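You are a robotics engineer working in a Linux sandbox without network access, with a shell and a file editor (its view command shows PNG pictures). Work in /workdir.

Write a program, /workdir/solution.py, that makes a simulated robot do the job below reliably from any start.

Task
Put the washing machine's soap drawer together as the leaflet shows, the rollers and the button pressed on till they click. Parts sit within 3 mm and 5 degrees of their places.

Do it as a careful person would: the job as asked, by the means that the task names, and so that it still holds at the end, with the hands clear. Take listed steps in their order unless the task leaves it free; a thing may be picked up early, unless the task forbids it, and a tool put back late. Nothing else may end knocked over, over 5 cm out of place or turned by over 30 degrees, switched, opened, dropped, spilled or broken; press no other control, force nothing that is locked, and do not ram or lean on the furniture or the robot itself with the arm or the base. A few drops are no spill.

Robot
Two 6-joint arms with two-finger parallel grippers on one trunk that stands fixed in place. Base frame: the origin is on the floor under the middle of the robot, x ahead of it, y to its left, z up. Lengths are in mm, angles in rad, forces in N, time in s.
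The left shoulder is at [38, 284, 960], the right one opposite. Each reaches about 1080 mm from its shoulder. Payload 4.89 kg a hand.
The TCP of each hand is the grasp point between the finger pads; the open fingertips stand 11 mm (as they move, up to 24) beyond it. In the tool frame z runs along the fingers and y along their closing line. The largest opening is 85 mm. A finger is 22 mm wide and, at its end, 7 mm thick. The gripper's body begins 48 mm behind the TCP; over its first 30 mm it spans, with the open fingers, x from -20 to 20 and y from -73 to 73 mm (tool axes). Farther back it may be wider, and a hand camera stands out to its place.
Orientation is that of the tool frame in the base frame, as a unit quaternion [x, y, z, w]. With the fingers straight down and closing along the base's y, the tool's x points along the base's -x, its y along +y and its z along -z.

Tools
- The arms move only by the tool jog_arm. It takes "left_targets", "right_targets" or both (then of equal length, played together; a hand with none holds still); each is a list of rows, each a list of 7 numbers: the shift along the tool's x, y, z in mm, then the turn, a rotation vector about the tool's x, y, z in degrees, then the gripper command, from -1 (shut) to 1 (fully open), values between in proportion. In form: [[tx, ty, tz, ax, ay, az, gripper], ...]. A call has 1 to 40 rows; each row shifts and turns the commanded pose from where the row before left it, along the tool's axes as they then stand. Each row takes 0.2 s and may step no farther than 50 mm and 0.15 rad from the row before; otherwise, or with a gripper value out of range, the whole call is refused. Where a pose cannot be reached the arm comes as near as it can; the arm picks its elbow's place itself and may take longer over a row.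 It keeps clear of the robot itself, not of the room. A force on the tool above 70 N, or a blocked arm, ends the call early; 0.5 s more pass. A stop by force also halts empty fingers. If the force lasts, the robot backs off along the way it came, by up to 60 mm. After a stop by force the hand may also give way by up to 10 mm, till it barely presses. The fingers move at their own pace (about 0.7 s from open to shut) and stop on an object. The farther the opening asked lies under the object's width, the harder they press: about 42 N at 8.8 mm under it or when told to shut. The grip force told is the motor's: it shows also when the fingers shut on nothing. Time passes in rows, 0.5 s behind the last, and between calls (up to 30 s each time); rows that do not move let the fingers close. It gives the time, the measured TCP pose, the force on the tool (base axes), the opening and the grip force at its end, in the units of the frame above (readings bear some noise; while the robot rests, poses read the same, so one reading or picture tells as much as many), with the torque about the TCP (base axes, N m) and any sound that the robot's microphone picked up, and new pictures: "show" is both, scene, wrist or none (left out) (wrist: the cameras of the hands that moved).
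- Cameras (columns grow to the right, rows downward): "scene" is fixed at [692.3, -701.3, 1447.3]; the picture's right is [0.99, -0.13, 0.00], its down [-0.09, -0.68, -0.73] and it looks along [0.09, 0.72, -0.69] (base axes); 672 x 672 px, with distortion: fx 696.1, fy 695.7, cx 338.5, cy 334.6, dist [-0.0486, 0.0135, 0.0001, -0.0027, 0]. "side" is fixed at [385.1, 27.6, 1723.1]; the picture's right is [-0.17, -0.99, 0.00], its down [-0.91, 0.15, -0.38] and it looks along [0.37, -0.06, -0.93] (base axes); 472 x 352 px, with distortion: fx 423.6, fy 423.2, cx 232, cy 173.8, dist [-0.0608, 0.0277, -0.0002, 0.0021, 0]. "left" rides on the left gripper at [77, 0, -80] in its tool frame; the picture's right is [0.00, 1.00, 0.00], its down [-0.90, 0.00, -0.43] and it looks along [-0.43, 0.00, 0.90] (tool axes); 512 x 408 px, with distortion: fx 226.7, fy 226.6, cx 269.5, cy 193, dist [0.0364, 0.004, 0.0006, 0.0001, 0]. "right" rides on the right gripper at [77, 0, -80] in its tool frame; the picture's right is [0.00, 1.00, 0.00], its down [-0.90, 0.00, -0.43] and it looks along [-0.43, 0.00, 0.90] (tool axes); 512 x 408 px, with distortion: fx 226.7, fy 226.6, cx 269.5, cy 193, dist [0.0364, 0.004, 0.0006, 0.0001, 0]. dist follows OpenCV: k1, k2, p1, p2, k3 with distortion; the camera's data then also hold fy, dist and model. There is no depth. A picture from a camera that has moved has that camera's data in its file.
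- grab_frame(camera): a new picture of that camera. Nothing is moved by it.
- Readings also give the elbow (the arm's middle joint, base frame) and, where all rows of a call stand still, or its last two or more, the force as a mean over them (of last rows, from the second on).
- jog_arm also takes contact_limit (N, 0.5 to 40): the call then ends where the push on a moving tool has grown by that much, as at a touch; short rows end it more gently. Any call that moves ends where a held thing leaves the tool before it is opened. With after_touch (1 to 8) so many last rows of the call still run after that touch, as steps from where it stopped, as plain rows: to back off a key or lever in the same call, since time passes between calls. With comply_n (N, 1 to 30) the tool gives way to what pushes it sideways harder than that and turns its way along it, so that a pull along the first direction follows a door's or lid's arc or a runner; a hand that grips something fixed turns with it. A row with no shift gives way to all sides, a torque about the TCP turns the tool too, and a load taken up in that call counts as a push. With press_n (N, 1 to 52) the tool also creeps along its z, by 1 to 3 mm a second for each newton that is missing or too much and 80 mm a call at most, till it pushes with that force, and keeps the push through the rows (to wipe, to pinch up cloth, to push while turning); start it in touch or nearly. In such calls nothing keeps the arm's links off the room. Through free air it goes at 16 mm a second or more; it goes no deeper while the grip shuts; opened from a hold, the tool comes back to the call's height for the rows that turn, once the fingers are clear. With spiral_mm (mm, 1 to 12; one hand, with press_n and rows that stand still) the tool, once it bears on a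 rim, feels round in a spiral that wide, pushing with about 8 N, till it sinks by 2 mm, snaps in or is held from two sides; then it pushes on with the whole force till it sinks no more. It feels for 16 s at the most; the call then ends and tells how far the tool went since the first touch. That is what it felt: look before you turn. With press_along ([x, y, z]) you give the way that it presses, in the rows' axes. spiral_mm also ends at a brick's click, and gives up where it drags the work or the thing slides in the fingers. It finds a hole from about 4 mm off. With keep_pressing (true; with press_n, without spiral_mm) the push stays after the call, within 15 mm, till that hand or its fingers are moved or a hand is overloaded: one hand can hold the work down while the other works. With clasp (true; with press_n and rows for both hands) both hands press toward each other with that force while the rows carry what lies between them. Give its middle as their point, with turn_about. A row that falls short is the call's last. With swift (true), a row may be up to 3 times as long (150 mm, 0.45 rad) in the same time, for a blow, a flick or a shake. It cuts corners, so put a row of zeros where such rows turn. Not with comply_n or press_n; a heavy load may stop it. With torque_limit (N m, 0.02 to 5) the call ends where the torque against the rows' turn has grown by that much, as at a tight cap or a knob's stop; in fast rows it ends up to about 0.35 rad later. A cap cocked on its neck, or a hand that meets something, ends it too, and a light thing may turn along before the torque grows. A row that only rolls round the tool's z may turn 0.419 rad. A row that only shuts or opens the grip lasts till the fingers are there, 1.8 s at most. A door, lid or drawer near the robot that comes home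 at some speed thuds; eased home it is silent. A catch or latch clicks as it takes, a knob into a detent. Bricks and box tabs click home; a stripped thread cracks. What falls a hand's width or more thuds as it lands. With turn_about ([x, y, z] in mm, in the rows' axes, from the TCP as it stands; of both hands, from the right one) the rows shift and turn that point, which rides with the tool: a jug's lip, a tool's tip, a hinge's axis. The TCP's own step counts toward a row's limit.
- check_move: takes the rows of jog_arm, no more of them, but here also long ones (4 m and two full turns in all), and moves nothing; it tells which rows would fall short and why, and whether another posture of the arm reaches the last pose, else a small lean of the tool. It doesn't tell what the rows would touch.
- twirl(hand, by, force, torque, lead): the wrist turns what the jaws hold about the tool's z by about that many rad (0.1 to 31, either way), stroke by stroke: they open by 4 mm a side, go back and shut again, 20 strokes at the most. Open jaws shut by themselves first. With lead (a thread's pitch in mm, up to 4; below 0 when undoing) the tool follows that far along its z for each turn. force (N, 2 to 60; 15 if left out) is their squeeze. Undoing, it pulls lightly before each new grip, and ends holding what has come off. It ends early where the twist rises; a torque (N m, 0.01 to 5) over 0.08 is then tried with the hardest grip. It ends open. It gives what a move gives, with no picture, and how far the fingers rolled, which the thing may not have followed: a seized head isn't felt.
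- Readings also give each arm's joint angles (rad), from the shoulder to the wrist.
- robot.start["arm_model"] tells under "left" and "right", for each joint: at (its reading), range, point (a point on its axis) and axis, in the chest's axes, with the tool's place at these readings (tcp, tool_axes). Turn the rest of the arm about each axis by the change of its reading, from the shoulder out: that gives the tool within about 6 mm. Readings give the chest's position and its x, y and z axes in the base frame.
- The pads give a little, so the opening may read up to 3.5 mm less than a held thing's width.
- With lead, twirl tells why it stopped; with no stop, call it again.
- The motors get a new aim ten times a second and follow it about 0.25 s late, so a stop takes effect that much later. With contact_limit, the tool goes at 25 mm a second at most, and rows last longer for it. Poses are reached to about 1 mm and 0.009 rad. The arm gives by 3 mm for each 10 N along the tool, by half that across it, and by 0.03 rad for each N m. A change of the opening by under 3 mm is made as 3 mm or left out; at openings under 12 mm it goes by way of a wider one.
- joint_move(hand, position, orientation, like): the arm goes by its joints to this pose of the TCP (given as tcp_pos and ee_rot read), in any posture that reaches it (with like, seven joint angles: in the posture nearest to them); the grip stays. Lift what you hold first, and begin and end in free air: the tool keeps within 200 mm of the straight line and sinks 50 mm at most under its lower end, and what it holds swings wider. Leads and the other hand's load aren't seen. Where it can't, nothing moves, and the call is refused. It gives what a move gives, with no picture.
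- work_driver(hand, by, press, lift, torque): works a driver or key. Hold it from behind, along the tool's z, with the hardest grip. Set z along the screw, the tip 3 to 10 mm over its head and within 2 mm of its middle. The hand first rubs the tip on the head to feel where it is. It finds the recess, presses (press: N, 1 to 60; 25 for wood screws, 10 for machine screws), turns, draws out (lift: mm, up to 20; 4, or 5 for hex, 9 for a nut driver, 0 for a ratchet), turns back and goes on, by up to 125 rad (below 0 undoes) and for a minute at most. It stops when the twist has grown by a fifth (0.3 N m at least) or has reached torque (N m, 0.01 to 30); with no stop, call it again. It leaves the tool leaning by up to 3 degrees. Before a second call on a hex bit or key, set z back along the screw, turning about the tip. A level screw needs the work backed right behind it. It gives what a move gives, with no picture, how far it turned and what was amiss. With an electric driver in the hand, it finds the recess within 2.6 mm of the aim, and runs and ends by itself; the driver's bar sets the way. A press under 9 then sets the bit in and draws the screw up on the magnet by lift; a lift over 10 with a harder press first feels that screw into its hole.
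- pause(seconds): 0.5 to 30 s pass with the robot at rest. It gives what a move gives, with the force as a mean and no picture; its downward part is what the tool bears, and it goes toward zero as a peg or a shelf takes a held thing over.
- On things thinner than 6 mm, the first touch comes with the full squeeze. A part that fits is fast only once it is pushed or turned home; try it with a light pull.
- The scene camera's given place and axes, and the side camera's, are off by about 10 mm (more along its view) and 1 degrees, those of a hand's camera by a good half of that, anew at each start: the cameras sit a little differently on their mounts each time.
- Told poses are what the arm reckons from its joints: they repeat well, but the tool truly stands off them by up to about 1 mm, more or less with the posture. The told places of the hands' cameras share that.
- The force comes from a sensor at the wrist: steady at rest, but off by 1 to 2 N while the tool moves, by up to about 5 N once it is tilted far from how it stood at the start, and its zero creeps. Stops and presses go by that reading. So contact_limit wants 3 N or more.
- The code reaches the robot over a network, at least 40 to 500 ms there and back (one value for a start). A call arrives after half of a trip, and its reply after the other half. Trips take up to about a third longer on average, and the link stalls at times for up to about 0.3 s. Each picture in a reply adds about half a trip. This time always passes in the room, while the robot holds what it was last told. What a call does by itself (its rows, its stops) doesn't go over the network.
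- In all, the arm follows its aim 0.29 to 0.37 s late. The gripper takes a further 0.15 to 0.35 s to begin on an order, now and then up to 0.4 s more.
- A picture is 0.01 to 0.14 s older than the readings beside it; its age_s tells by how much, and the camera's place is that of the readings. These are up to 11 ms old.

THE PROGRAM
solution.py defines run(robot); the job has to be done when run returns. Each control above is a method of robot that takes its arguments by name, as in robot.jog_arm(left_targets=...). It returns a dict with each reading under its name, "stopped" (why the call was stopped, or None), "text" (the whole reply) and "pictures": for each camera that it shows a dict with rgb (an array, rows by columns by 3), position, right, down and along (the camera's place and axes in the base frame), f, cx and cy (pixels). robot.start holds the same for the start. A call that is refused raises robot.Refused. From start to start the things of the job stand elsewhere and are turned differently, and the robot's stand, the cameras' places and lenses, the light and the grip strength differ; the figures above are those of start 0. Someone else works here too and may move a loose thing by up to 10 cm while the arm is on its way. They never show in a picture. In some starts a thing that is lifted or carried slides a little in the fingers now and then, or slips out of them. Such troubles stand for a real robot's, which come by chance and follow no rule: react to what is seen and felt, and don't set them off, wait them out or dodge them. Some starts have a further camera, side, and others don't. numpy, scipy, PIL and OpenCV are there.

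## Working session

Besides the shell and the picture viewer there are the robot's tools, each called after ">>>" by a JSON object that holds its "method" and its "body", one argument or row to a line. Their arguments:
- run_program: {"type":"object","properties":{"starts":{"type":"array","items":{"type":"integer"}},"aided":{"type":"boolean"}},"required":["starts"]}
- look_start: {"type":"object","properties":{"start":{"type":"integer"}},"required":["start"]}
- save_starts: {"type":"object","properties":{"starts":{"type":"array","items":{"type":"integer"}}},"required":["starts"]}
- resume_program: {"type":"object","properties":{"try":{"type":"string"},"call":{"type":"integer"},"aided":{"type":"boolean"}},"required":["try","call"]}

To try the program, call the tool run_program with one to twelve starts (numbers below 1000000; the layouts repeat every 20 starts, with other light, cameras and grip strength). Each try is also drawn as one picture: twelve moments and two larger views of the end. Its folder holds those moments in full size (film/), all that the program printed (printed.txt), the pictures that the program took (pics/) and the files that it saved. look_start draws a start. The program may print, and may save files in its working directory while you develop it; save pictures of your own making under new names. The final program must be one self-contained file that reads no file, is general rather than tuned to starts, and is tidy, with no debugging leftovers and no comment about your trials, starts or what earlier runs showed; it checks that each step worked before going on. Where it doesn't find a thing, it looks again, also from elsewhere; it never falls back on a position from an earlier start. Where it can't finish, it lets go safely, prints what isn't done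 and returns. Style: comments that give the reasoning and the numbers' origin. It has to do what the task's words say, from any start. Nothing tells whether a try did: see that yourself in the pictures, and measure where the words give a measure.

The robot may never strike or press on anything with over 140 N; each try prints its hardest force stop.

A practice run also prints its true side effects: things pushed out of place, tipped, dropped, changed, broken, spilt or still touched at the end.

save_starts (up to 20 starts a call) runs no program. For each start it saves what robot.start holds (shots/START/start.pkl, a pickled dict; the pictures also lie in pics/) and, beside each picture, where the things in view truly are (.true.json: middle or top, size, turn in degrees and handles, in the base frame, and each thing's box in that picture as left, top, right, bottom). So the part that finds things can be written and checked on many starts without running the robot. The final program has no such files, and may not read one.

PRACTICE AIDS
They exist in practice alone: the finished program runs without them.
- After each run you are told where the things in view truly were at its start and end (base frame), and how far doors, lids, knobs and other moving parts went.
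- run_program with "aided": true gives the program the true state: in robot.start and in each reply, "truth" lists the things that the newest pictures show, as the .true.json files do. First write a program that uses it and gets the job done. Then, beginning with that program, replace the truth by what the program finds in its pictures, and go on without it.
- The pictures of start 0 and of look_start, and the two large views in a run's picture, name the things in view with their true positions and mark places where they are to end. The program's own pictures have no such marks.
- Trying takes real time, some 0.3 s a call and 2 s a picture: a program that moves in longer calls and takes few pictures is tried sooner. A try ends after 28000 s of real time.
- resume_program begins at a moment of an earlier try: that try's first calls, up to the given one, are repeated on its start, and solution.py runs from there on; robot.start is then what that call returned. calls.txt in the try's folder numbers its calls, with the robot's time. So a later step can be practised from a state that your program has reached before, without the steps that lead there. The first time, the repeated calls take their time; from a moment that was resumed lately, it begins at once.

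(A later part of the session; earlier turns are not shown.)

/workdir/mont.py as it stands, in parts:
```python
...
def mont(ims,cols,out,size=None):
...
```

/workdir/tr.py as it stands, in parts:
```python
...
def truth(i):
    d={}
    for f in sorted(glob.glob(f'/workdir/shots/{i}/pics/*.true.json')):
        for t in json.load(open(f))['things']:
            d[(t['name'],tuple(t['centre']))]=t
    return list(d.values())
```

```bash
cd /workdir && cat src/e_hand.py mk.sh dev.py tr.py; cat exp1.py
```

```text
# ---------------------------------------------------------------------------
# Moving
# ---------------------------------------------------------------------------

DOWN = turn(y=180)      # fingers straight down, closing along y, the camera on the robot's side
OPEN = 85.0
CAMERA = np.array([77.0, 0.0, -80.0])  # in the tool frame
LONGEST_STRETCH = 0.98  # share of the straight arm's length; it leaves the elbow bent by 0.4 rad
WIDEST_ROLL = 165.0     # the last joint's range is 175 degrees either way


def lean_of(tool):
    """The rotation vector that leans fingers from straight down to where they point."""
    axis = np.cross(-UP, tool[:3, 2])
    return unit(axis) * math.degrees(math.atan2(np.linalg.norm(axis), -tool[2, 2]))


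def posed(position, yaw=0.0, lean=(0.0, 0.0, 0.0)):
    return shift(*position) @ turn(*lean) @ turn(z=yaw) @ DOWN


class Hand:
    """One arm with its gripper and camera."""

    def __init__(self, robot, name):
        self.robot, self.name = robot, name
        self.side = 1 if name == "left" else -1
        model = robot.start["arm_model"][name]
        points, level_axis = np.array(model["point"]), np.array(model["axis"][1])
        self.base = points[0] + robot.start["chest position"]
        self.offset = abs((points[5] - points[0]) @ level_axis)
        self.upper, self.fore = (np.linalg.norm(np.cross(points[b] - points[a], level_axis)) for a, b in ((1, 3), (3, 4)))
        self.wrist_link = np.linalg.norm(np.cross(points[6] - points[5], model["axis"][6]))
        self.length = abs((model["tcp"] - points[5]) @ model["axis"][6])
        self.mount = np.eye(4)
        self.table = TABLE
        self.read(robot.start)
        self.aim = self.tool  # the commanded pose, from which each call's rows count
        self.opening = min(self.width, OPEN)

    def read(self, reply):
        self.tool = shift(*reply[self.name + "_tcp_pos"])
        self.tool[:3, :3] = Rotation.from_quat(reply[self.name + "_ee_rot"]).as_matrix()
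        self.width = reply[self.name + "_grip_width"]
        self.squeeze = reply[self.name + "_gripper_force"]
        self.force = np.array(reply[self.name + "_force"])
        self.torque = np.array(reply[self.name + "_torque"])
        self.reply = reply
        return reply

    def posture(self, tool):
        """For this tool pose: how stretched the arm is, the last joint's roll, and the arm's joints."""
        wrist = apply(tool, [0, 0, -self.length])
        x, y = (wrist - self.base)[:2]
        heading = math.atan2(y, x) + self.side * math.asin(min(1.0, self.offset / math.hypot(x, y)))
        ahead = np.array([math.cos(heading), math.sin(heading), 0.0])
        sideways = np.cross(UP, ahead)
        link = unit(np.cross(tool[:3, 2], sideways))
        inner_wrist = wrist - self.wrist_link * link
        forearm_end = inner_wrist + self.side * self.offset * sideways
        span = np.linalg.norm(forearm_end - self.base)
        line = (forearm_end - self.base) / span
        part = (span ** 2 + self.upper ** 2 - self.fore ** 2) / (2 * span)
        elbow = self.base + part * line + math.sqrt(max(self.upper ** 2 - part ** 2, 0)) * np.cross(line, sideways)
        roll = math.degrees(math.atan2(-tool[:3, 1] @ link, -tool[:3, 0] @ link))
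        return span / (self.upper + self.fore), roll, [elbow, forearm_end, inner_wrist, wrist, apply(tool, [0, 0, -70])]

    def reaches(self, tool):
        stretch, roll, _ = self.posture(tool)
        return stretch <= LONGEST_STRETCH and abs(roll) <= WIDEST_ROLL

    def within_reach(self, tool):
        """The pose, drawn level toward the shoulder as far as need be."""
        inward = unit((self.base - tool[:3, 3]) * [1, 1, 0])
        while self.posture(tool)[0] > LONGEST_STRETCH and np.linalg.norm((tool[:3, 3] - self.base)[:2]) > 400:
            tool = shift(*4 * inward) @ tool
        return tool

    def unwound_yaw(self, tool):
        """The yaw, counted the way that the last joint has to turn to get there."""
        yaw = yaw_of(turn(*-lean_of(tool)) @ tool @ DOWN)
        return yaw + 360 * round((self.posture(tool)[1] - 20 * self.side - yaw) / 360)

    def rows(self, poses, speed=220.0):
        """jog_arm rows through these poses at speed mm/s. A row lasts 0.2 s."""
        rows, last = [], self.aim
        for goal in poses:
            ends = [np.r_[pose[:3, 3], self.unwound_yaw(pose), lean_of(pose)] for pose in (last, goal)]
            way = ends[1] - ends[0]
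            count = math.ceil(max(np.linalg.norm(way[:3]) / (0.2 * speed),
                                  (abs(way[3]) + np.linalg.norm(way[4:])) / 8.0, 1))
            for k in range(1, count + 1):
                at = ends[0] + way * k / count
                pose = posed(at[:3], at[3], at[4:])
                rows.append(self.row(inv(last) @ pose))
                last = pose
        return rows

    def row(self, step=np.eye(4)):
        return [*step[:3, 3].tolist(), *rotvec(step).tolist(), 2 * self.opening / OPEN - 1]

    def jog(self, rows, **options):
        """Plays the rows, 40 to a call. Returns why the arm stopped early, if it did."""
        for first in range(0, len(rows), 40):
            batch, last_call = rows[first:first + 40], first + 40 >= len(rows)
            settings = {key: value for key, value in options.items() if last_call or key != "show"}
            reply = self.read(self.robot.jog_arm(**{self.name + "_targets": batch}, **settings))
            for row in batch:
                self.aim = self.aim @ shift(*row[:3]) @ turn(*row[3:6])
            astray = np.linalg.norm(self.tool[:3, 3] - self.aim[:3, 3]) > 8
            if reply["stopped"] or astray or "press_n" in options:
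                self.aim = self.tool
            if reply["stopped"]:
                return reply["stopped"]
        return None

    def move(self, *poses, speed=220.0, rest=0, **options):
        return self.jog(self.rows(poses, speed) + [self.row()] * rest, **options)

    def grip(self, opening):
        self.opening = float(np.clip(opening, 0, OPEN))
        self.jog([self.row()] * 2)

    def look(self, *poses, speed=220.0):
        """Goes through the poses, comes to rest and takes a picture."""
        self.move(*poses, speed=speed, rest=1, show="wrist")
        pictures = self.reply.get("pictures") or {}
        if self.name not in pictures:
            pictures = self.robot.grab_frame(camera=self.name)["pictures"]
        # The joints' play scatters the tool round the commanded pose, so a running mean tells where that is.
        self.aim = nudged(self.aim, 0.35 * step_between(self.aim, self.tool, np.zeros(3)), self.aim[:3, 3])
        return View(pictures[self.name], self, self.tool, self.width)

    def viewing(self, point, tool, height, slant=10.0):
        """A pose turned like tool, with the TCP at that height, whose camera sees the point.

        slant is the line of sight's angle from the fingers; from about 28 degrees on they hide things.
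        """
        sight = tool[:3, :3] @ [-math.sin(math.radians(slant)), 0, math.cos(math.radians(slant))]
        offset = tool[:3, :3] @ CAMERA
        pose = tool.copy()
        pose[:3, 3] = point + sight * (height + offset[2] - point[2]) / sight[2] - offset
        return self.within_reach(pose)

    def route(self, goal, height):
        """The way to the goal: straight up to the height, across, and straight down."""
        up, over = (shift(z=max(height - pose[2, 3], 0)) @ pose for pose in (self.aim, goal))
        way = [self.within_reach(up)] * bool(up[2, 3] > self.aim[2, 3] + 3)
        return way + [self.within_reach(over)] * bool(over[2, 3] > goal[2, 3] + 3) + [goal]

#!/bin/bash
cat /workdir/src/*.py "$@" > /workdir/solution.py
import glob,pickle,sys,time,types
for f in sorted(glob.glob('/workdir/src/*.py')): exec(compile(open(f).read(),f,'exec'))
from mont import mont
np.set_printoptions(precision=2,suppress=True,linewidth=200)
class H:
    def __init__(s): s.mount=np.eye(4)
def mkview(p,hands):
    T=shift(*p['tcp']);T[:3,:3]=p['R'];return View(p,hands[p['hand']],T,p['w'])
def draw(view,items,s=2,crop=None,reach=2,hand=False):
    im=cv2.resize(view.rgb[:,:,::-1].clip(0,255).astype(np.uint8),None,fx=s,fy=s,interpolation=cv2.INTER_CUBIC)
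    allp=[]
    for sh,pose in items:
        pts,ac,miss,h=measure_edges(sh,pose,view,reach,[o for o in items if o[1] is not pose])
        if not len(pts): continue
        for q,m,hh in zip(view.project(pts),miss,h):
            c=(0,255,0) if abs(m)<0.9 and hh>5 else (0,0,255);allp.append(q)
            cv2.circle(im,tuple(((q+0.5)*s-0.5).round().astype(int).tolist()),1,c,-1)
    if hand:
        sh=hand_shape(view.width)
        for q in view.project(apply(view.tool,sh.points[sh.edges_seen(apply(inv(view.tool),view.camera[:3,3]))])): cv2.circle(im,tuple(((q+0.5)*s-0.5).round().astype(int).tolist()),1,(0,255,255),-1)
    if crop and allp:
        c=((np.min(allp,0)+np.max(allp,0))/2*s).astype(int);im=cv2.getRectSubPix(im,(crop,crop),(float(c[0]),float(c[1])))
    return np.ascontiguousarray(im[::-1,::-1])
def ps(T): return '(%.2f %.2f %.2f) yaw %.2f rv %s'%(*T[:3,3],yaw_of(T),rotvec(T@turn(0,0,-yaw_of(T)))[:2])
import json,glob
def truth(i):
    d={}
    for f in sorted(glob.glob(f'/workdir/shots/{i}/pics/*.true.json')):
        for t in json.load(open(f))['things']:
            d[(t['name'],tuple(t['centre']))]=t
    return list(d.values())
import pickle
np.set_printoptions(precision=2,suppress=True,linewidth=200)
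def err(h,T): return step_between(T,h.tool,np.zeros(3))
def run(robot):
    L=Hand(robot,'left');R=Hand(robot,'right')
    for h in (L,R):
        s,roll,J=h.posture(h.tool);print(h.base,h.offset,h.upper,h.fore,h.wrist_link,h.length,s,roll,J[0],robot.start[h.name+'_elbow'],robot.start[h.name+'_joint angles'])
    R.move(posed([500,-480,1000]))
    for T in (posed([780,30,900],20),posed([880,0,900],-70,(0,-20,0)),posed([700,200,900],130)):
        L.move(T,rest=1);print('go',err(L,T),L.posture(T)[:2],L.reply['left_joint angles'],L.posture(T)[2][0],L.reply['left_elbow'])
        for k in range(2):
            L.jog([L.row()]*3);print(' zero',err(L,T))
        for k in range(4):
            L.move(T,rest=1);print(' fix',err(L,T))
        for k in range(4):
            L.jog([L.row(shift(*(T[:3,:3].T@[0,0,-2])))]*4);T=shift(0,0,-8)@T;print(' down',err(L,T),L.force)
        for k in range(3):
            L.jog([L.row(shift(0.3,0,0))]);T=T@shift(0.3,0,0);print(' small',err(L,T))
        for k in range(3):
            L.jog([L.row(shift(-0.3,0,0))]);T=T@shift(-0.3,0,0);print(' small back',err(L,T))
    o=robot.grab_frame(camera='left');print(list(o.keys()))
```

```bash
cd /workdir && ls runs runs/* | head -60; ls v | head -80; cat dims.py ortho.py mont.py; python -c "
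from tr import *
for t in truth(0): print(t)
"
```

```text
runs:
002_start2
003_start0
004_start12
005_start12

runs/002_start2:
pics

runs/003_start0:
P.pkl
calls.txt
film
film.png
pics
printed.txt
solution.py

runs/004_start12:
P.pkl
calls.txt
film
film.png
pics
printed.txt
solution.py

runs/005_start12:
calls.txt
film
film.png
pics
printed.txt
solution.py
a.png
a2.png
b.png
c.png
from dev import *
def lines(shape,items,reach=2.5,minn=15):
    "per straight edge: offset across it"
    key=lambda k:(tuple(np.abs(shape.tangents[k]).round(2)),tuple((shape.points[k]*(np.abs(shape.tangents[k])<0.5)).round(1)))
    G={}
    for v,pose in items:
        pts,ac,miss,h=measure_edges(shape,pose,v,reach)
        if not len(pts): continue
        loc=apply(inv(pose),pts);idx=np.argmin(((loc[:,None]-shape.points)**2).sum(2),1)
        J=np.stack([((v.project(pts+0.1*pose[:3,a])-v.project(pts))*ac).sum(1)/0.1 for a in range(3)],1)
        for k,j,m,hh in zip(idx,J,miss,h):
            if hh>8 and np.abs(shape.tangents[k]).max()>0.9999: G.setdefault(key(k),[]).append([*j,m])
    for k in sorted(G):
        A=np.array(G[k])
        if len(A)<minn: continue
        r=least_squares(lambda d:np.r_[A[:,:3]@d-A[:,3],d*0.3],np.zeros(3),loss='cauchy',f_scale=0.4)
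        print('xyz'[int(np.argmax(k[0]))],np.array(k[1]),len(A),r.x.round(1),end=' | ')
    print()
def params(make,p0,items,reach=2.5,its=4):
    p=np.array(p0,float)
    for it in range(its):
        s=make(*p);Js=[];M=[];alt=[]
        for k in range(len(p)):
            q=p.copy();q[k]+=0.002;a=make(*q);alt.append((a.points[np.argmin(((s.points[:,None]-a.points)**2).sum(2),1)]-s.points)/0.002)
        alt=np.array(alt);alt[np.abs(alt)>5]=0
        for v,pose in items:
            pts,ac,miss,h=measure_edges(s,pose,v,reach)
            if not len(pts): continue
            loc=apply(inv(pose),pts);idx=np.argmin(((loc[:,None]-s.points)**2).sum(2),1)
            J=np.stack([((v.project(pts+0.1*pose[:3,a])-v.project(pts))*ac).sum(1)/0.1 for a in range(3)],1)
            Js.append(np.einsum('na,kna->nk',J,alt[:,idx])[h>8]);M.append(miss[h>8])
        J=np.vstack(Js);M=np.concatenate(M)
        r=least_squares(lambda d:np.r_[J@d-M,d*0.5],np.zeros(len(p)),loss='cauchy',f_scale=0.4);p+=r.x
    return p,np.median(np.abs(r.fun)),len(M)
import pickle,numpy as np,cv2
from scipy.spatial.transform import Rotation as Rot
np.set_printoptions(precision=2,suppress=True,linewidth=200)
def proj(p,X):
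    c=(X-p['tc'])@p['Rc'];z=c[...,2:3];n=c[...,:2]/np.maximum(z,1e-3);r2=(n**2).sum(-1,keepdims=True)
    k1,k2,p1,p2,_=p['dist'];x=n[...,:1];y=n[...,1:]
    d=n*(1+k1*r2+k2*r2*r2)+np.concatenate([2*p1*x*y+p2*(r2+2*x*x),p1*(r2+2*y*y)+2*p2*x*y],-1)
    return np.where(z>1,d*[p['f'],p['fy']]+[p['cx'],p['cy']],-1e4)
def frame(x,y,z,yaw):
    T=np.eye(4);T[:3,:3]=Rot.from_euler('z',yaw,degrees=True).as_matrix();T[:3,3]=x,y,z;return T
def ortho(Ps,T,ax,val,a,b,s=6,tick=10,mode='mean',dark=55):
    "plane ax=val in the frame T; a: horizontal range, b: vertical range (top to bottom)"
    A=a[0]+np.sign(a[1]-a[0])*np.arange(int(abs(a[1]-a[0])*s))/s;B=b[0]+np.sign(b[1]-b[0])*np.arange(int(abs(b[1]-b[0])*s))/s
    AA,BB=np.meshgrid(A,B);X=np.zeros(AA.shape+(3,));o=[k for k in range(3) if k!=ax];X[...,o[0]]=AA;X[...,o[1]]=BB;X[...,ax]=val
    X=X@T[:3,:3].T+T[:3,3];S=0;N=0
    for p in Ps:
        uv=proj(p,X).astype(np.float32);im=cv2.remap(p['rgb'][:,:,::-1].astype(np.float32),uv[...,0],uv[...,1],cv2.INTER_CUBIC,borderValue=(np.nan,)*3);ok=np.isfinite(im)&(np.nan_to_num(im).max(-1,keepdims=True)>dark);S=S+np.where(ok,im,0);N=N+ok.astype(np.float32)
    im=(S/np.maximum(N,1)).clip(0,255).astype(np.uint8).copy()
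    for k,v in enumerate(A):
        if abs(v/tick-round(v/tick))<0.4/s/tick:
            im[::4,k]=(0,0,255);cv2.putText(im,'%d'%round(v),(k+2,12),0,0.4,(0,255,255),1)
    for k,v in enumerate(B):
        if abs(v/tick-round(v/tick))<0.4/s/tick:
            im[k,::4]=(0,0,255);cv2.putText(im,'%d'%round(v),(2,k-2),0,0.4,(0,255,255),1)
    return im
def sweep(Ps,T,a,b,zs,s=4):
    "photo-consistency depth: sharpness of the mean picture for each height"
    out=[]
    for z in zs:
        g=cv2.cvtColor(ortho(Ps,T,2,z,a,b,s,tick=1e5+0.3,mode='mean'),cv2.COLOR_BGR2GRAY).astype(np.float32)
        out.append((cv2.Laplacian(cv2.GaussianBlur(g,(0,0),1.5),-1)[16:-4,16:-4]**2).mean())
    out=np.array(out);return zs[out.argmax()],(out/out.max()).round(1)
import cv2,sys,numpy as np
def mont(ims,cols,out,size=None):
    if size: ims=[cv2.resize(i,size,interpolation=cv2.INTER_AREA) for i in ims]
    h=max(i.shape[0] for i in ims); w=max(i.shape[1] for i in ims)
    rows=(len(ims)+cols-1)//cols
    M=np.zeros((rows*h,cols*w,3),np.uint8)
    for k,i in enumerate(ims):
        M[k//cols*h:k//cols*h+i.shape[0],k%cols*w:k%cols*w+i.shape[1]]=i
    cv2.imwrite(out,M)
{'name': 'soap drawer shell', 'centre': [810.0, -39.0, 765.0], 'size': [204.0, 224.0, 50.0], 'yaw': -89.0, 'tilt': 0, 'foot_top_z': [740.0, 790.0], 'box': [184, 111, 276, 210]}
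{'name': 'blue softener insert', 'centre': [814.0, 146.0, 766.0], 'size': [44.0, 56.0, 44.0], 'yaw': -95.0, 'tilt': 0, 'foot_top_z': [744.0, 788.0], 'box': [145, 153, 167, 182]}
{'name': 'white siphon tube', 'centre': [656.0, 160.0, 774.0], 'size': [16.0, 16.0, 60.0], 'yaw': -95.0, 'tilt': 0, 'foot_top_z': [744.0, 804.0], 'box': [151, 224, 162, 236]}
{'name': 'blue softener cover', 'centre': [726.0, 154.0, 750.0], 'size': [44.0, 56.0, 13.0], 'yaw': -95.0, 'tilt': 0, 'foot_top_z': [744.0, 757.0], 'box': [148, 192, 168, 216]}
{'name': 'pink bleach insert', 'centre': [872.0, 338.0, 762.0], 'size': [44.0, 56.0, 44.0], 'yaw': 92.0, 'tilt': 0, 'foot_top_z': [740.0, 784.0]}
{'name': 'white siphon tube', 'centre': [664.0, 250.0, 774.0], 'size': [16.0, 16.0, 60.0], 'yaw': -95.0, 'tilt': 0, 'foot_top_z': [744.0, 804.0], 'box': [114, 228, 124, 240]}
{'name': 'pink bleach cover', 'centre': [734.0, 244.0, 750.0], 'size': [44.0, 56.0, 13.0], 'yaw': -95.0, 'tilt': 0, 'foot_top_z': [744.0, 757.0], 'box': [110, 195, 129, 219]}
{'name': 'blue liquid flap', 'centre': [749.0, -330.0, 772.0], 'size': [48.0, 4.0, 56.0], 'yaw': -91.0, 'tilt': 0, 'foot_top_z': [744.0, 800.0], 'box': [342, 154, 364, 166]}
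{'name': 'grey prewash comb', 'centre': [750.0, -230.0, 772.0], 'size': [48.0, 4.0, 56.0], 'yaw': -91.0, 'tilt': 0, 'foot_top_z': [744.0, 800.0], 'box': [302, 160, 324, 173]}
{'name': 'white front panel', 'centre': [818.0, -281.0, 778.0], 'size': [192.0, 21.0, 68.0], 'yaw': -91.0, 'tilt': 0, 'foot_top_z': [744.0, 812.0], 'box': [288, 124, 369, 152]}
{'name': 'black guide roller', 'centre': [690.0, -220.0, 751.0], 'size': [18.0, 18.0, 15.0], 'yaw': -91.0, 'tilt': 0, 'foot_top_z': [744.0, 759.0], 'box': [309, 189, 318, 197]}
{'name': 'black guide roller', 'centre': [689.0, -340.0, 751.0], 'size': [18.0, 18.0, 15.0], 'yaw': -91.0, 'tilt': 0, 'foot_top_z': [744.0, 759.0], 'box': [357, 180, 367, 190]}
{'name': 'orange release button', 'centre': [689.0, -280.0, 752.0], 'size': [22.0, 22.0, 16.0], 'yaw': -91.0, 'tilt': 0, 'foot_top_z': [744.0, 760.0], 'box': [333, 184, 343, 194]}
{'name': 'cup tray', 'centre': [744.0, 198.0, 746.0], 'size': [200.0, 240.0, 12.0], 'yaw': -95.0, 'tilt': 0, 'foot_top_z': [740.0, 752.0], 'box': [96, 152, 182, 253]}
{'name': 'panel tray', 'centre': [749.0, -280.0, 749.0], 'size': [220.0, 220.0, 18.0], 'yaw': -91.0, 'tilt': 0, 'foot_top_z': [740.0, 758.0], 'box': [280, 122, 380, 216]}
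```

View /workdir/start0/pics/000_scene.png

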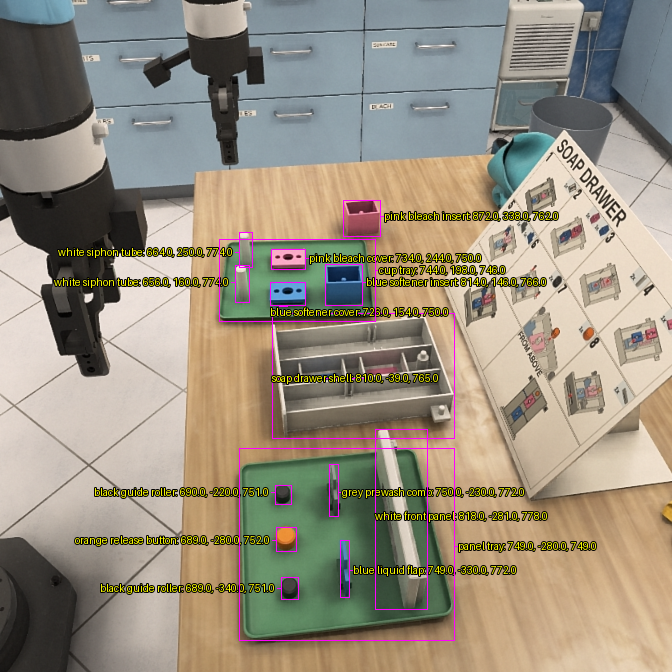

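```bash
cd /workdir && cat > lay.py <<'EOF'
from tr import *
short={'soap drawer shell':'SH','blue softener insert':'bI','pink bleach insert':'pI','white siphon tube':'T','blue softener cover':'bC','pink bleach cover':'pC','blue liquid flap':'F','grey prewash comb':'Co','white front panel':'P','black guide roller':'R','orange release button':'B','cup tray':'ct','panel tray':'pt'}
if __name__=='__main__':
  for i in range(20):
    T=truth(i);s=[]
    for n,k in short.items():
        for t in T:
            if t['name']==n:
                c=t['centre'];s.append('%s(%d,%d%s)'%(k,c[0],c[1],',%d'%((t['yaw']+270)%360-180) if k not in 'TRB' else '')+('!%d'%t['tilt'] if t['tilt']>1 else ''))
    print(i,' '.join(s),[t['name'] for t in T if t['name'] not in short])
EOF
python lay.py; python - <<'EOF'
import pickle
for i in range(20):
    s=pickle.load(open(f'/workdir/shots/{i}/start.pkl','rb'))
    print(i,s['left_tcp_pos'],s['right_tcp_pos'],s['chest position'],list(s['pictures']))
EOF
```

```text
0 SH(810,-39,1) bI(814,146,-5) pI(872,338,-178) T(656,160) T(664,250) bC(726,154,-5) pC(734,244,-5) F(749,-330,-1) Co(750,-230,-1) P(818,-281,-1) R(690,-220) R(689,-340) B(689,-280) ct(744,198,-5) pt(749,-280,-1) []
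1 SH(695,21,-89) bI(824,215,0) pI(686,407,173) T(666,215) T(666,305) bC(736,215,0) pC(795,314,-105) F(751,-281,-4) Co(758,-181,-4) P(823,-236,-4) R(698,-167) R(691,-287) B(694,-227) ct(750,260,0) pt(754,-231,-4) []
2 SH(751,-30,1) bI(830,151,-2) pI(724,375,52) T(672,157) T(675,247) bC(742,154,-2) pC(899,318,141) F(723,-329,-2) Co(726,-229,-2) P(793,-281,-2) R(667,-217) R(662,-336) B(665,-277) ct(758,199,-2) pt(725,-279,-2) []
3 SH(797,29,2) bI(824,215,0) pI(768,295,-100) T(666,215) T(666,305) bC(736,215,0) pC(768,423,25) F(780,-281,11) Co(761,-182,11) P(838,-219,11) R(700,-184) R(723,-302) B(711,-243) ct(750,260,0) pt(770,-231,11) []
4 SH(749,64,170) bI(874,265,0) pI(789,463,-147) T(716,265) T(716,355) bC(786,265,0) pC(786,355,0) F(800,-230,0) Co(800,-130,0) P(869,-180,0) R(740,-120) R(740,-240) B(740,-180) ct(800,310,0) pt(800,-180,0) []
5 SH(770,-84,-7) bI(837,112,3) pI(848,332,-162) T(679,104) T(675,194) bC(749,108,3) pC(740,303,56) F(714,-385,-6) Co(725,-286,-6) P(788,-342,-6) R(666,-269) R(654,-389) B(660,-329) ct(761,153,3) pt(719,-335,-6) []
6 SH(767,37,1) bI(824,215,0) pI(747,417,-114) T(666,215) T(666,305) bC(736,215,0) pC(736,305,0) F(777,-275,5) Co(768,-176,5) P(841,-220,5) R(707,-171) R(718,-291) B(713,-231) ct(750,260,0) pt(772,-226,5) []
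7 SH(693,26,-4) bI(824,215,0) pI(755,409,-132) T(666,215) T(666,305) bC(736,215,0) pC(716,312,87) F(738,-285,-2) Co(741,-185,-2) P(808,-237,-2) R(682,-173) R(678,-293) B(680,-233) ct(750,260,0) pt(740,-235,-2) ['soap drawer leaflet']
8 SH(789,69,1) bI(831,270,3) pI(843,449,-165) T(673,261) T(668,351) bC(743,265,3) pC(785,342,-60) F(750,-230,0) Co(750,-130,0) P(819,-180,0) R(690,-120) R(690,-240) B(690,-180) ct(754,311,3) pt(750,-180,0) []
9 SH(853,-31,-5) bI(894,166,-7) pI(887,262,-26) T(737,184) T(748,274) bC(807,176,-7) pC(830,348,12)!9 F(878,-330,2) Co(874,-230,2) P(945,-277,2) R(814,-223) R(819,-343) B(816,-283) pt(876,-280,2) []
10 SH(756,-33,-172) bI(874,165,0) pI(792,371,-53) T(716,165) T(716,255) bC(786,165,0) pC(824,245,48) F(787,-331,-1) Co(788,-231,-1) P(856,-281,-1) R(728,-220) R(727,-340) B(727,-280) ct(800,210,0) pt(787,-281,-1) []
11 SH(732,-16,-1) bI(824,165,0) pI(729,241,73) T(666,165) T(666,255) bC(736,165,0) pC(797,381,50) F(720,-330,8) Co(707,-231,8) P(781,-272,8) R(646,-229) R(662,-348) B(654,-289) ct(750,210,0) pt(713,-281,8) []
12 SH(729,17,-1) bI(814,219,4) pI(807,309,4) T(656,208) T(650,298) bC(726,213,4) pC(731,322,86) F(759,-283,8) Co(746,-184,8) P(821,-225,8) R(685,-182) R(701,-301) B(693,-242) ct(737,259,4) pt(753,-234,8) []
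13 SH(760,-42,-2) bI(794,145,-12) pI(823,371,73) T(640,178) T(659,266) bC(708,164,-12) pC(711,356,-176) F(783,-331,2) Co(779,-231,2) P(850,-278,2) R(719,-223) R(724,-343) B(721,-283) ct(732,205,-12) pt(781,-281,2) []
14 SH(799,72,7) bI(874,265,0) pI(874,355,0) T(716,265) T(716,355) bC(786,265,0) pC(774,478,-69) F(766,-229,-4) Co(773,-130,-4) P(838,-184,-4) R(714,-116) R(706,-235) B(710,-175) ct(800,310,0) pt(770,-180,-4) []
15 SH(806,119,0) bI(824,315,0) pI(724,395,161) T(666,315) T(666,405) bC(736,315,0) pC(883,520,39) F(747,-173,3) Co(743,-73,3) P(813,-120,3) R(682,-66) R(688,-186) B(685,-126) ct(750,360,0) pt(745,-123,3) []
16 SH(794,123,-2) bI(824,315,0) pI(788,395,-151) T(666,315) T(666,405) bC(736,315,0) pC(698,515,78) F(746,-180,6) Co(735,-80,6) P(809,-123,6) R(675,-77) R(687,-196) B(681,-136) ct(750,360,0) pt(741,-130,6) []
17 SH(753,28,6) bI(824,215,0) pI(894,413,26) T(666,215) T(666,305) bC(736,215,0) pC(736,305,0) F(734,-282,-4) Co(741,-182,-4) P(806,-237,-4) R(681,-168) R(673,-288) B(677,-228) ct(750,260,0) pt(737,-232,-4) []
18 SH(838,-26,-6) bI(924,165,0) pI(867,255,-28) T(766,165) T(766,255) bC(836,165,0) pC(861,382,-161) F(825,-327,2) Co(821,-227,2) P(891,-274,2) R(760,-220) R(765,-340) B(763,-280) ct(850,210,0) pt(823,-277,2) []
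19 SH(843,-38,2) bI(851,167,6) pI(842,256,6) T(694,150) T(685,239) bC(764,157,6) pC(754,247,6) F(777,-333,7) Co(766,-234,7) P(840,-276,7) R(705,-231) R(719,-350) B(712,-290) ct(773,204,6) pt(772,-283,7) []
0 [659.0, 186.6, 1002.4] [549.6, -243.9, 1059.3] [-0.0, 0.0, 960.0] ['scene', 'right', 'left', 'side']
1 [654.0, 252.4, 1085.1] [539.0, -152.8, 1032.5] [-0.1, 0.2, 960.1] ['scene', 'right', 'left', 'side']
2 [585.1, 162.4, 1006.5] [561.2, -289.7, 1041.7] [0.0, 0.0, 960.1] ['scene', 'right', 'left', 'side']
3 [662.8, 384.0, 1079.4] [644.4, -187.0, 1017.1] [-0.0, 0.0, 960.0] ['scene', 'right', 'left', 'side']
4 [617.6, 365.9, 1047.7] [578.0, -248.2, 1092.7] [0.1, 0.1, 960.3] ['scene', 'right', 'left', 'side']
5 [528.6, 187.1, 1075.8] [684.2, -380.8, 1024.1] [-0.0, 0.0, 960.1] ['scene', 'right', 'left', 'side']
6 [638.5, 267.0, 1043.1] [555.6, -265.4, 1021.0] [0.0, 0.1, 960.0] ['scene', 'right', 'left', 'side']
7 [698.7, 283.5, 1004.1] [669.0, -322.6, 1013.0] [0.1, -0.1, 960.0] ['scene', 'right', 'left', 'side']
8 [511.7, 229.0, 1074.0] [647.5, -212.3, 1031.3] [0.1, 0.0, 960.0] ['scene', 'right', 'left', 'side']
9 [501.2, 251.8, 1082.5] [567.4, -263.0, 1011.9] [-0.0, 0.2, 960.0] ['scene', 'right', 'left', 'side']
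10 [602.1, 209.4, 1049.8] [652.5, -361.9, 1035.8] [0.1, -0.2, 959.9] ['scene', 'right', 'left', 'side']
11 [704.1, 305.8, 994.9] [689.0, -242.5, 1008.4] [0.0, 0.1, 959.8] ['scene', 'right', 'left', 'side']
12 [586.8, 265.9, 1074.2] [588.2, -268.2, 1040.0] [0.0, 0.1, 960.0] ['scene', 'right', 'left', 'side']
13 [527.2, 190.5, 1022.6] [540.7, -285.0, 1014.1] [-0.1, -0.1, 960.1] ['scene', 'right', 'left', 'side']
14 [655.5, 311.4, 1031.0] [621.6, -225.7, 1026.2] [-0.1, -0.3, 959.9] ['scene', 'right', 'left', 'side']
15 [595.2, 370.1, 1034.5] [552.2, -96.0, 1047.0] [-0.1, -0.0, 960.0] ['scene', 'right', 'left', 'side']
16 [510.0, 330.6, 986.9] [532.2, -175.7, 1071.6] [0.1, 0.1, 960.0] ['scene', 'right', 'left', 'side']
17 [657.3, 283.7, 1017.8] [554.9, -224.6, 1042.9] [-0.1, -0.0, 960.0] ['scene', 'right', 'left', 'side']
18 [644.1, 217.6, 1017.8] [622.8, -333.1, 1024.5] [-0.1, 0.0, 960.0] ['scene', 'right', 'left', 'side']
19 [680.8, 258.3, 1025.0] [609.7, -231.1, 1004.5] [-0.2, -0.1, 959.7] ['scene', 'right', 'left', 'side']
```

```bash
cd /workdir && cat > t4.py <<'EOF'
from dev import *
P=pickle.load(open('P12.pkl','rb'))
print([(k,p['tag']) for k,p in enumerate(P)])
ims=[cv2.putText(np.ascontiguousarray(p['rgb'][::-1,::-1,::-1]),str(k),(5,40),0,1.3,(0,0,255),3) for k,p in enumerate(P)]
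mont(ims,9,'v/a.png',(220,175))
EOF
python t4.py
```

```text
[(0, 'shell'), (1, 'shell'), (2, 'shell'), (3, 'shell'), (4, 'shell'), (5, 'shell'), (6, 'shell'), (7, 'shell'), (8, 'shell'), (9, 'shell'), (10, 'shell'), (11, 'shell'), (12, 'shell'), (13, 'shell'), (14, 'shellnear'), (15, 'shellnear'), (16, 'shellnear'), (17, 'shellnear'), (18, 'shellnear'), (19, 'shellnear'), (20, 'shellnear'), (21, 'shellnear'), (22, 'shellnear'), (23, 'shellnear'), (24, 'blue softener insert'), (25, 'blue softener insert'), (26, 'blue softener insert'), (27, 'blue softener cover'), (28, 'blue softener cover'), (29, 'blue softener cover'), (30, 'white siphon tube'), (31, 'white siphon tube'), (32, 'white siphon tube'), (33, 'shell'), (34, 'shell'), (35, 'shell'), (36, 'shell'), (37, 'shell'), (38, 'shell'), (39, 'shell'), (40, 'shell'), (41, 'shell'), (42, 'grey prewash comb'), (43, 'grey prewash comb'), (44, 'grey prewash comb'), (45, 'grey prewash comb'), (46, 'blue liquid flap'), (47, 'blue liquid flap'), (48, 'blue liquid flap'), (49, 'blue liquid flap'), (50, 'orange release button'), (51, 'orange release button'), (52, 'orange release button'), (53, 'orange release button'), (54, 'white front panel'), (55, 'white front panel'), (56, 'white front panel'), (57, 'white front panel'), (58, 'panelend'), (59, 'panelend'), (60, 'panelend'), (61, 'panelend'), (62, 'panelend'), (63, 'panelend'), (64, 'panelend'), (65, 'panelend')]
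```

View /workdir/v/a.png

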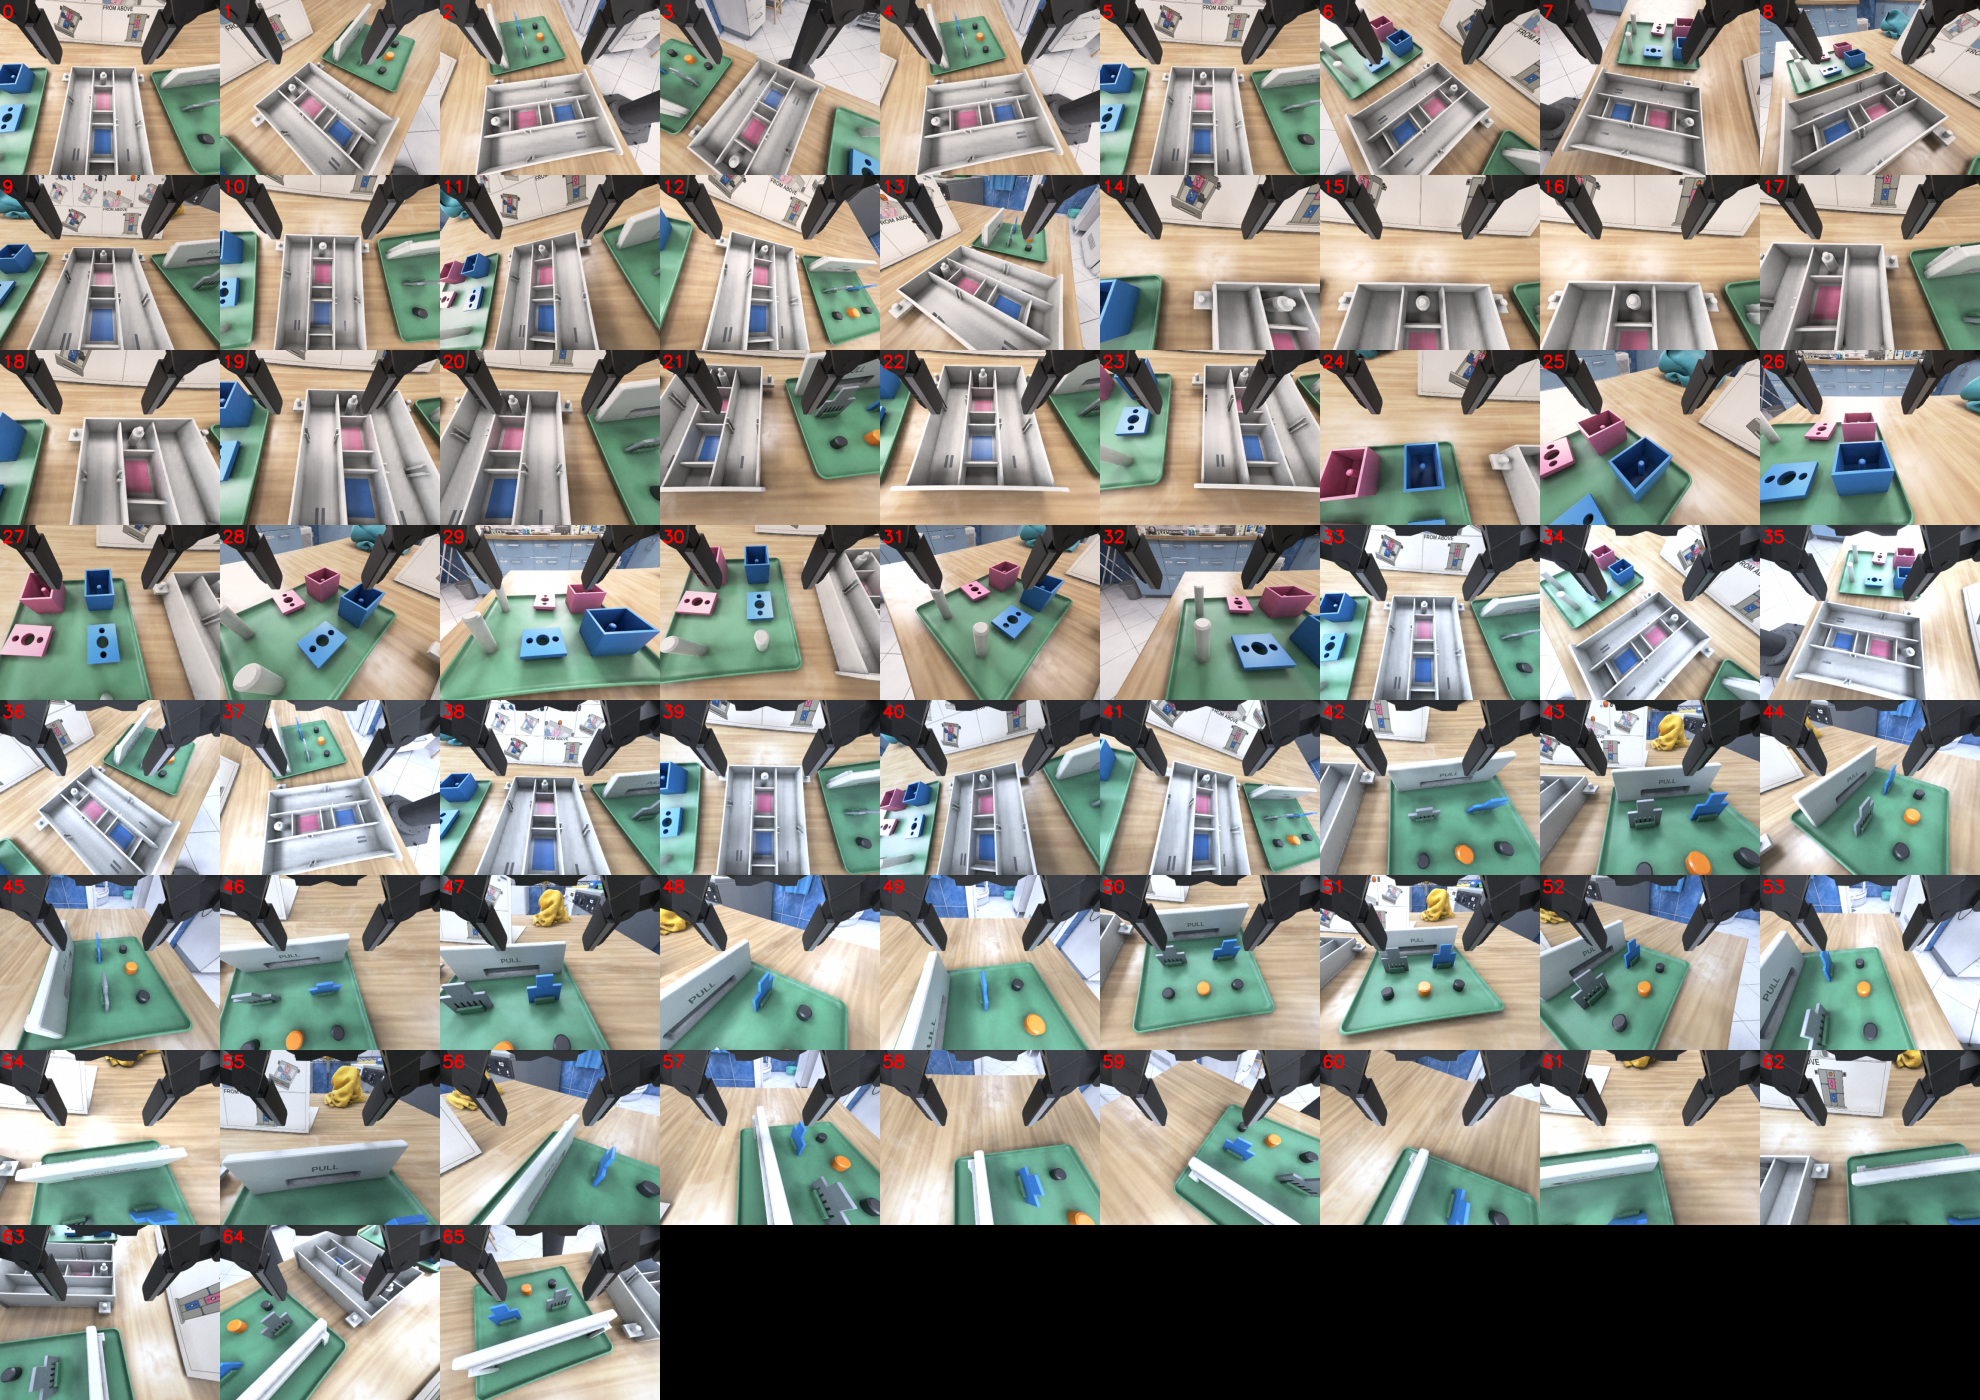

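```bash
cd /workdir && cat t3.py; cat > t4.py <<'EOF'
from dev import *
P=pickle.load(open('P12.pkl','rb'))
ims=[cv2.resize(np.ascontiguousarray(P[k]['rgb'][::-1,::-1,::-1]),None,fx=1.7,fy=1.7,interpolation=cv2.INTER_CUBIC) for k in (17,63,64,51)]
mont(ims,2,'v/a.png')
EOF
python t4.py
```

```text
from dev import *
from tr import truth
for i in range(20):
    s=pickle.load(open(f'shots/{i}/start.pkl','rb'));t=[t for t in truth(i) if 'shell' in t['name']][0]
    out=[]
    for h in ('left','right'):
        T=shift(*s[h+'_tcp_pos']);T[:3,:3]=Rotation.from_quat(s[h+'_ee_rot']).as_matrix()
        v=View(s['pictures'][h],H(),T,85);t0=time.time()
        C=candidates(SHELL,'white',shift(z=740),np.arange(0,360,3),[v],(550,1000,-350,350),3)
        F=[Fit(SHELL,c,[v],[15,15,15,1.5,1.5,5],(5,3,2)) for c in C]
        out.append(' '.join('[%.0f %.0f %.0f q%.2f n%d]'%(*(f.pose[:2,3]-t['centre'][:2]),(yaw_of(f.pose)-t['yaw']-90+180)%360-180,f.quality,f.count) for f in F[:2])+' %.1fs'%(time.time()-t0))
    print(i,*out,sep=' | ')
```

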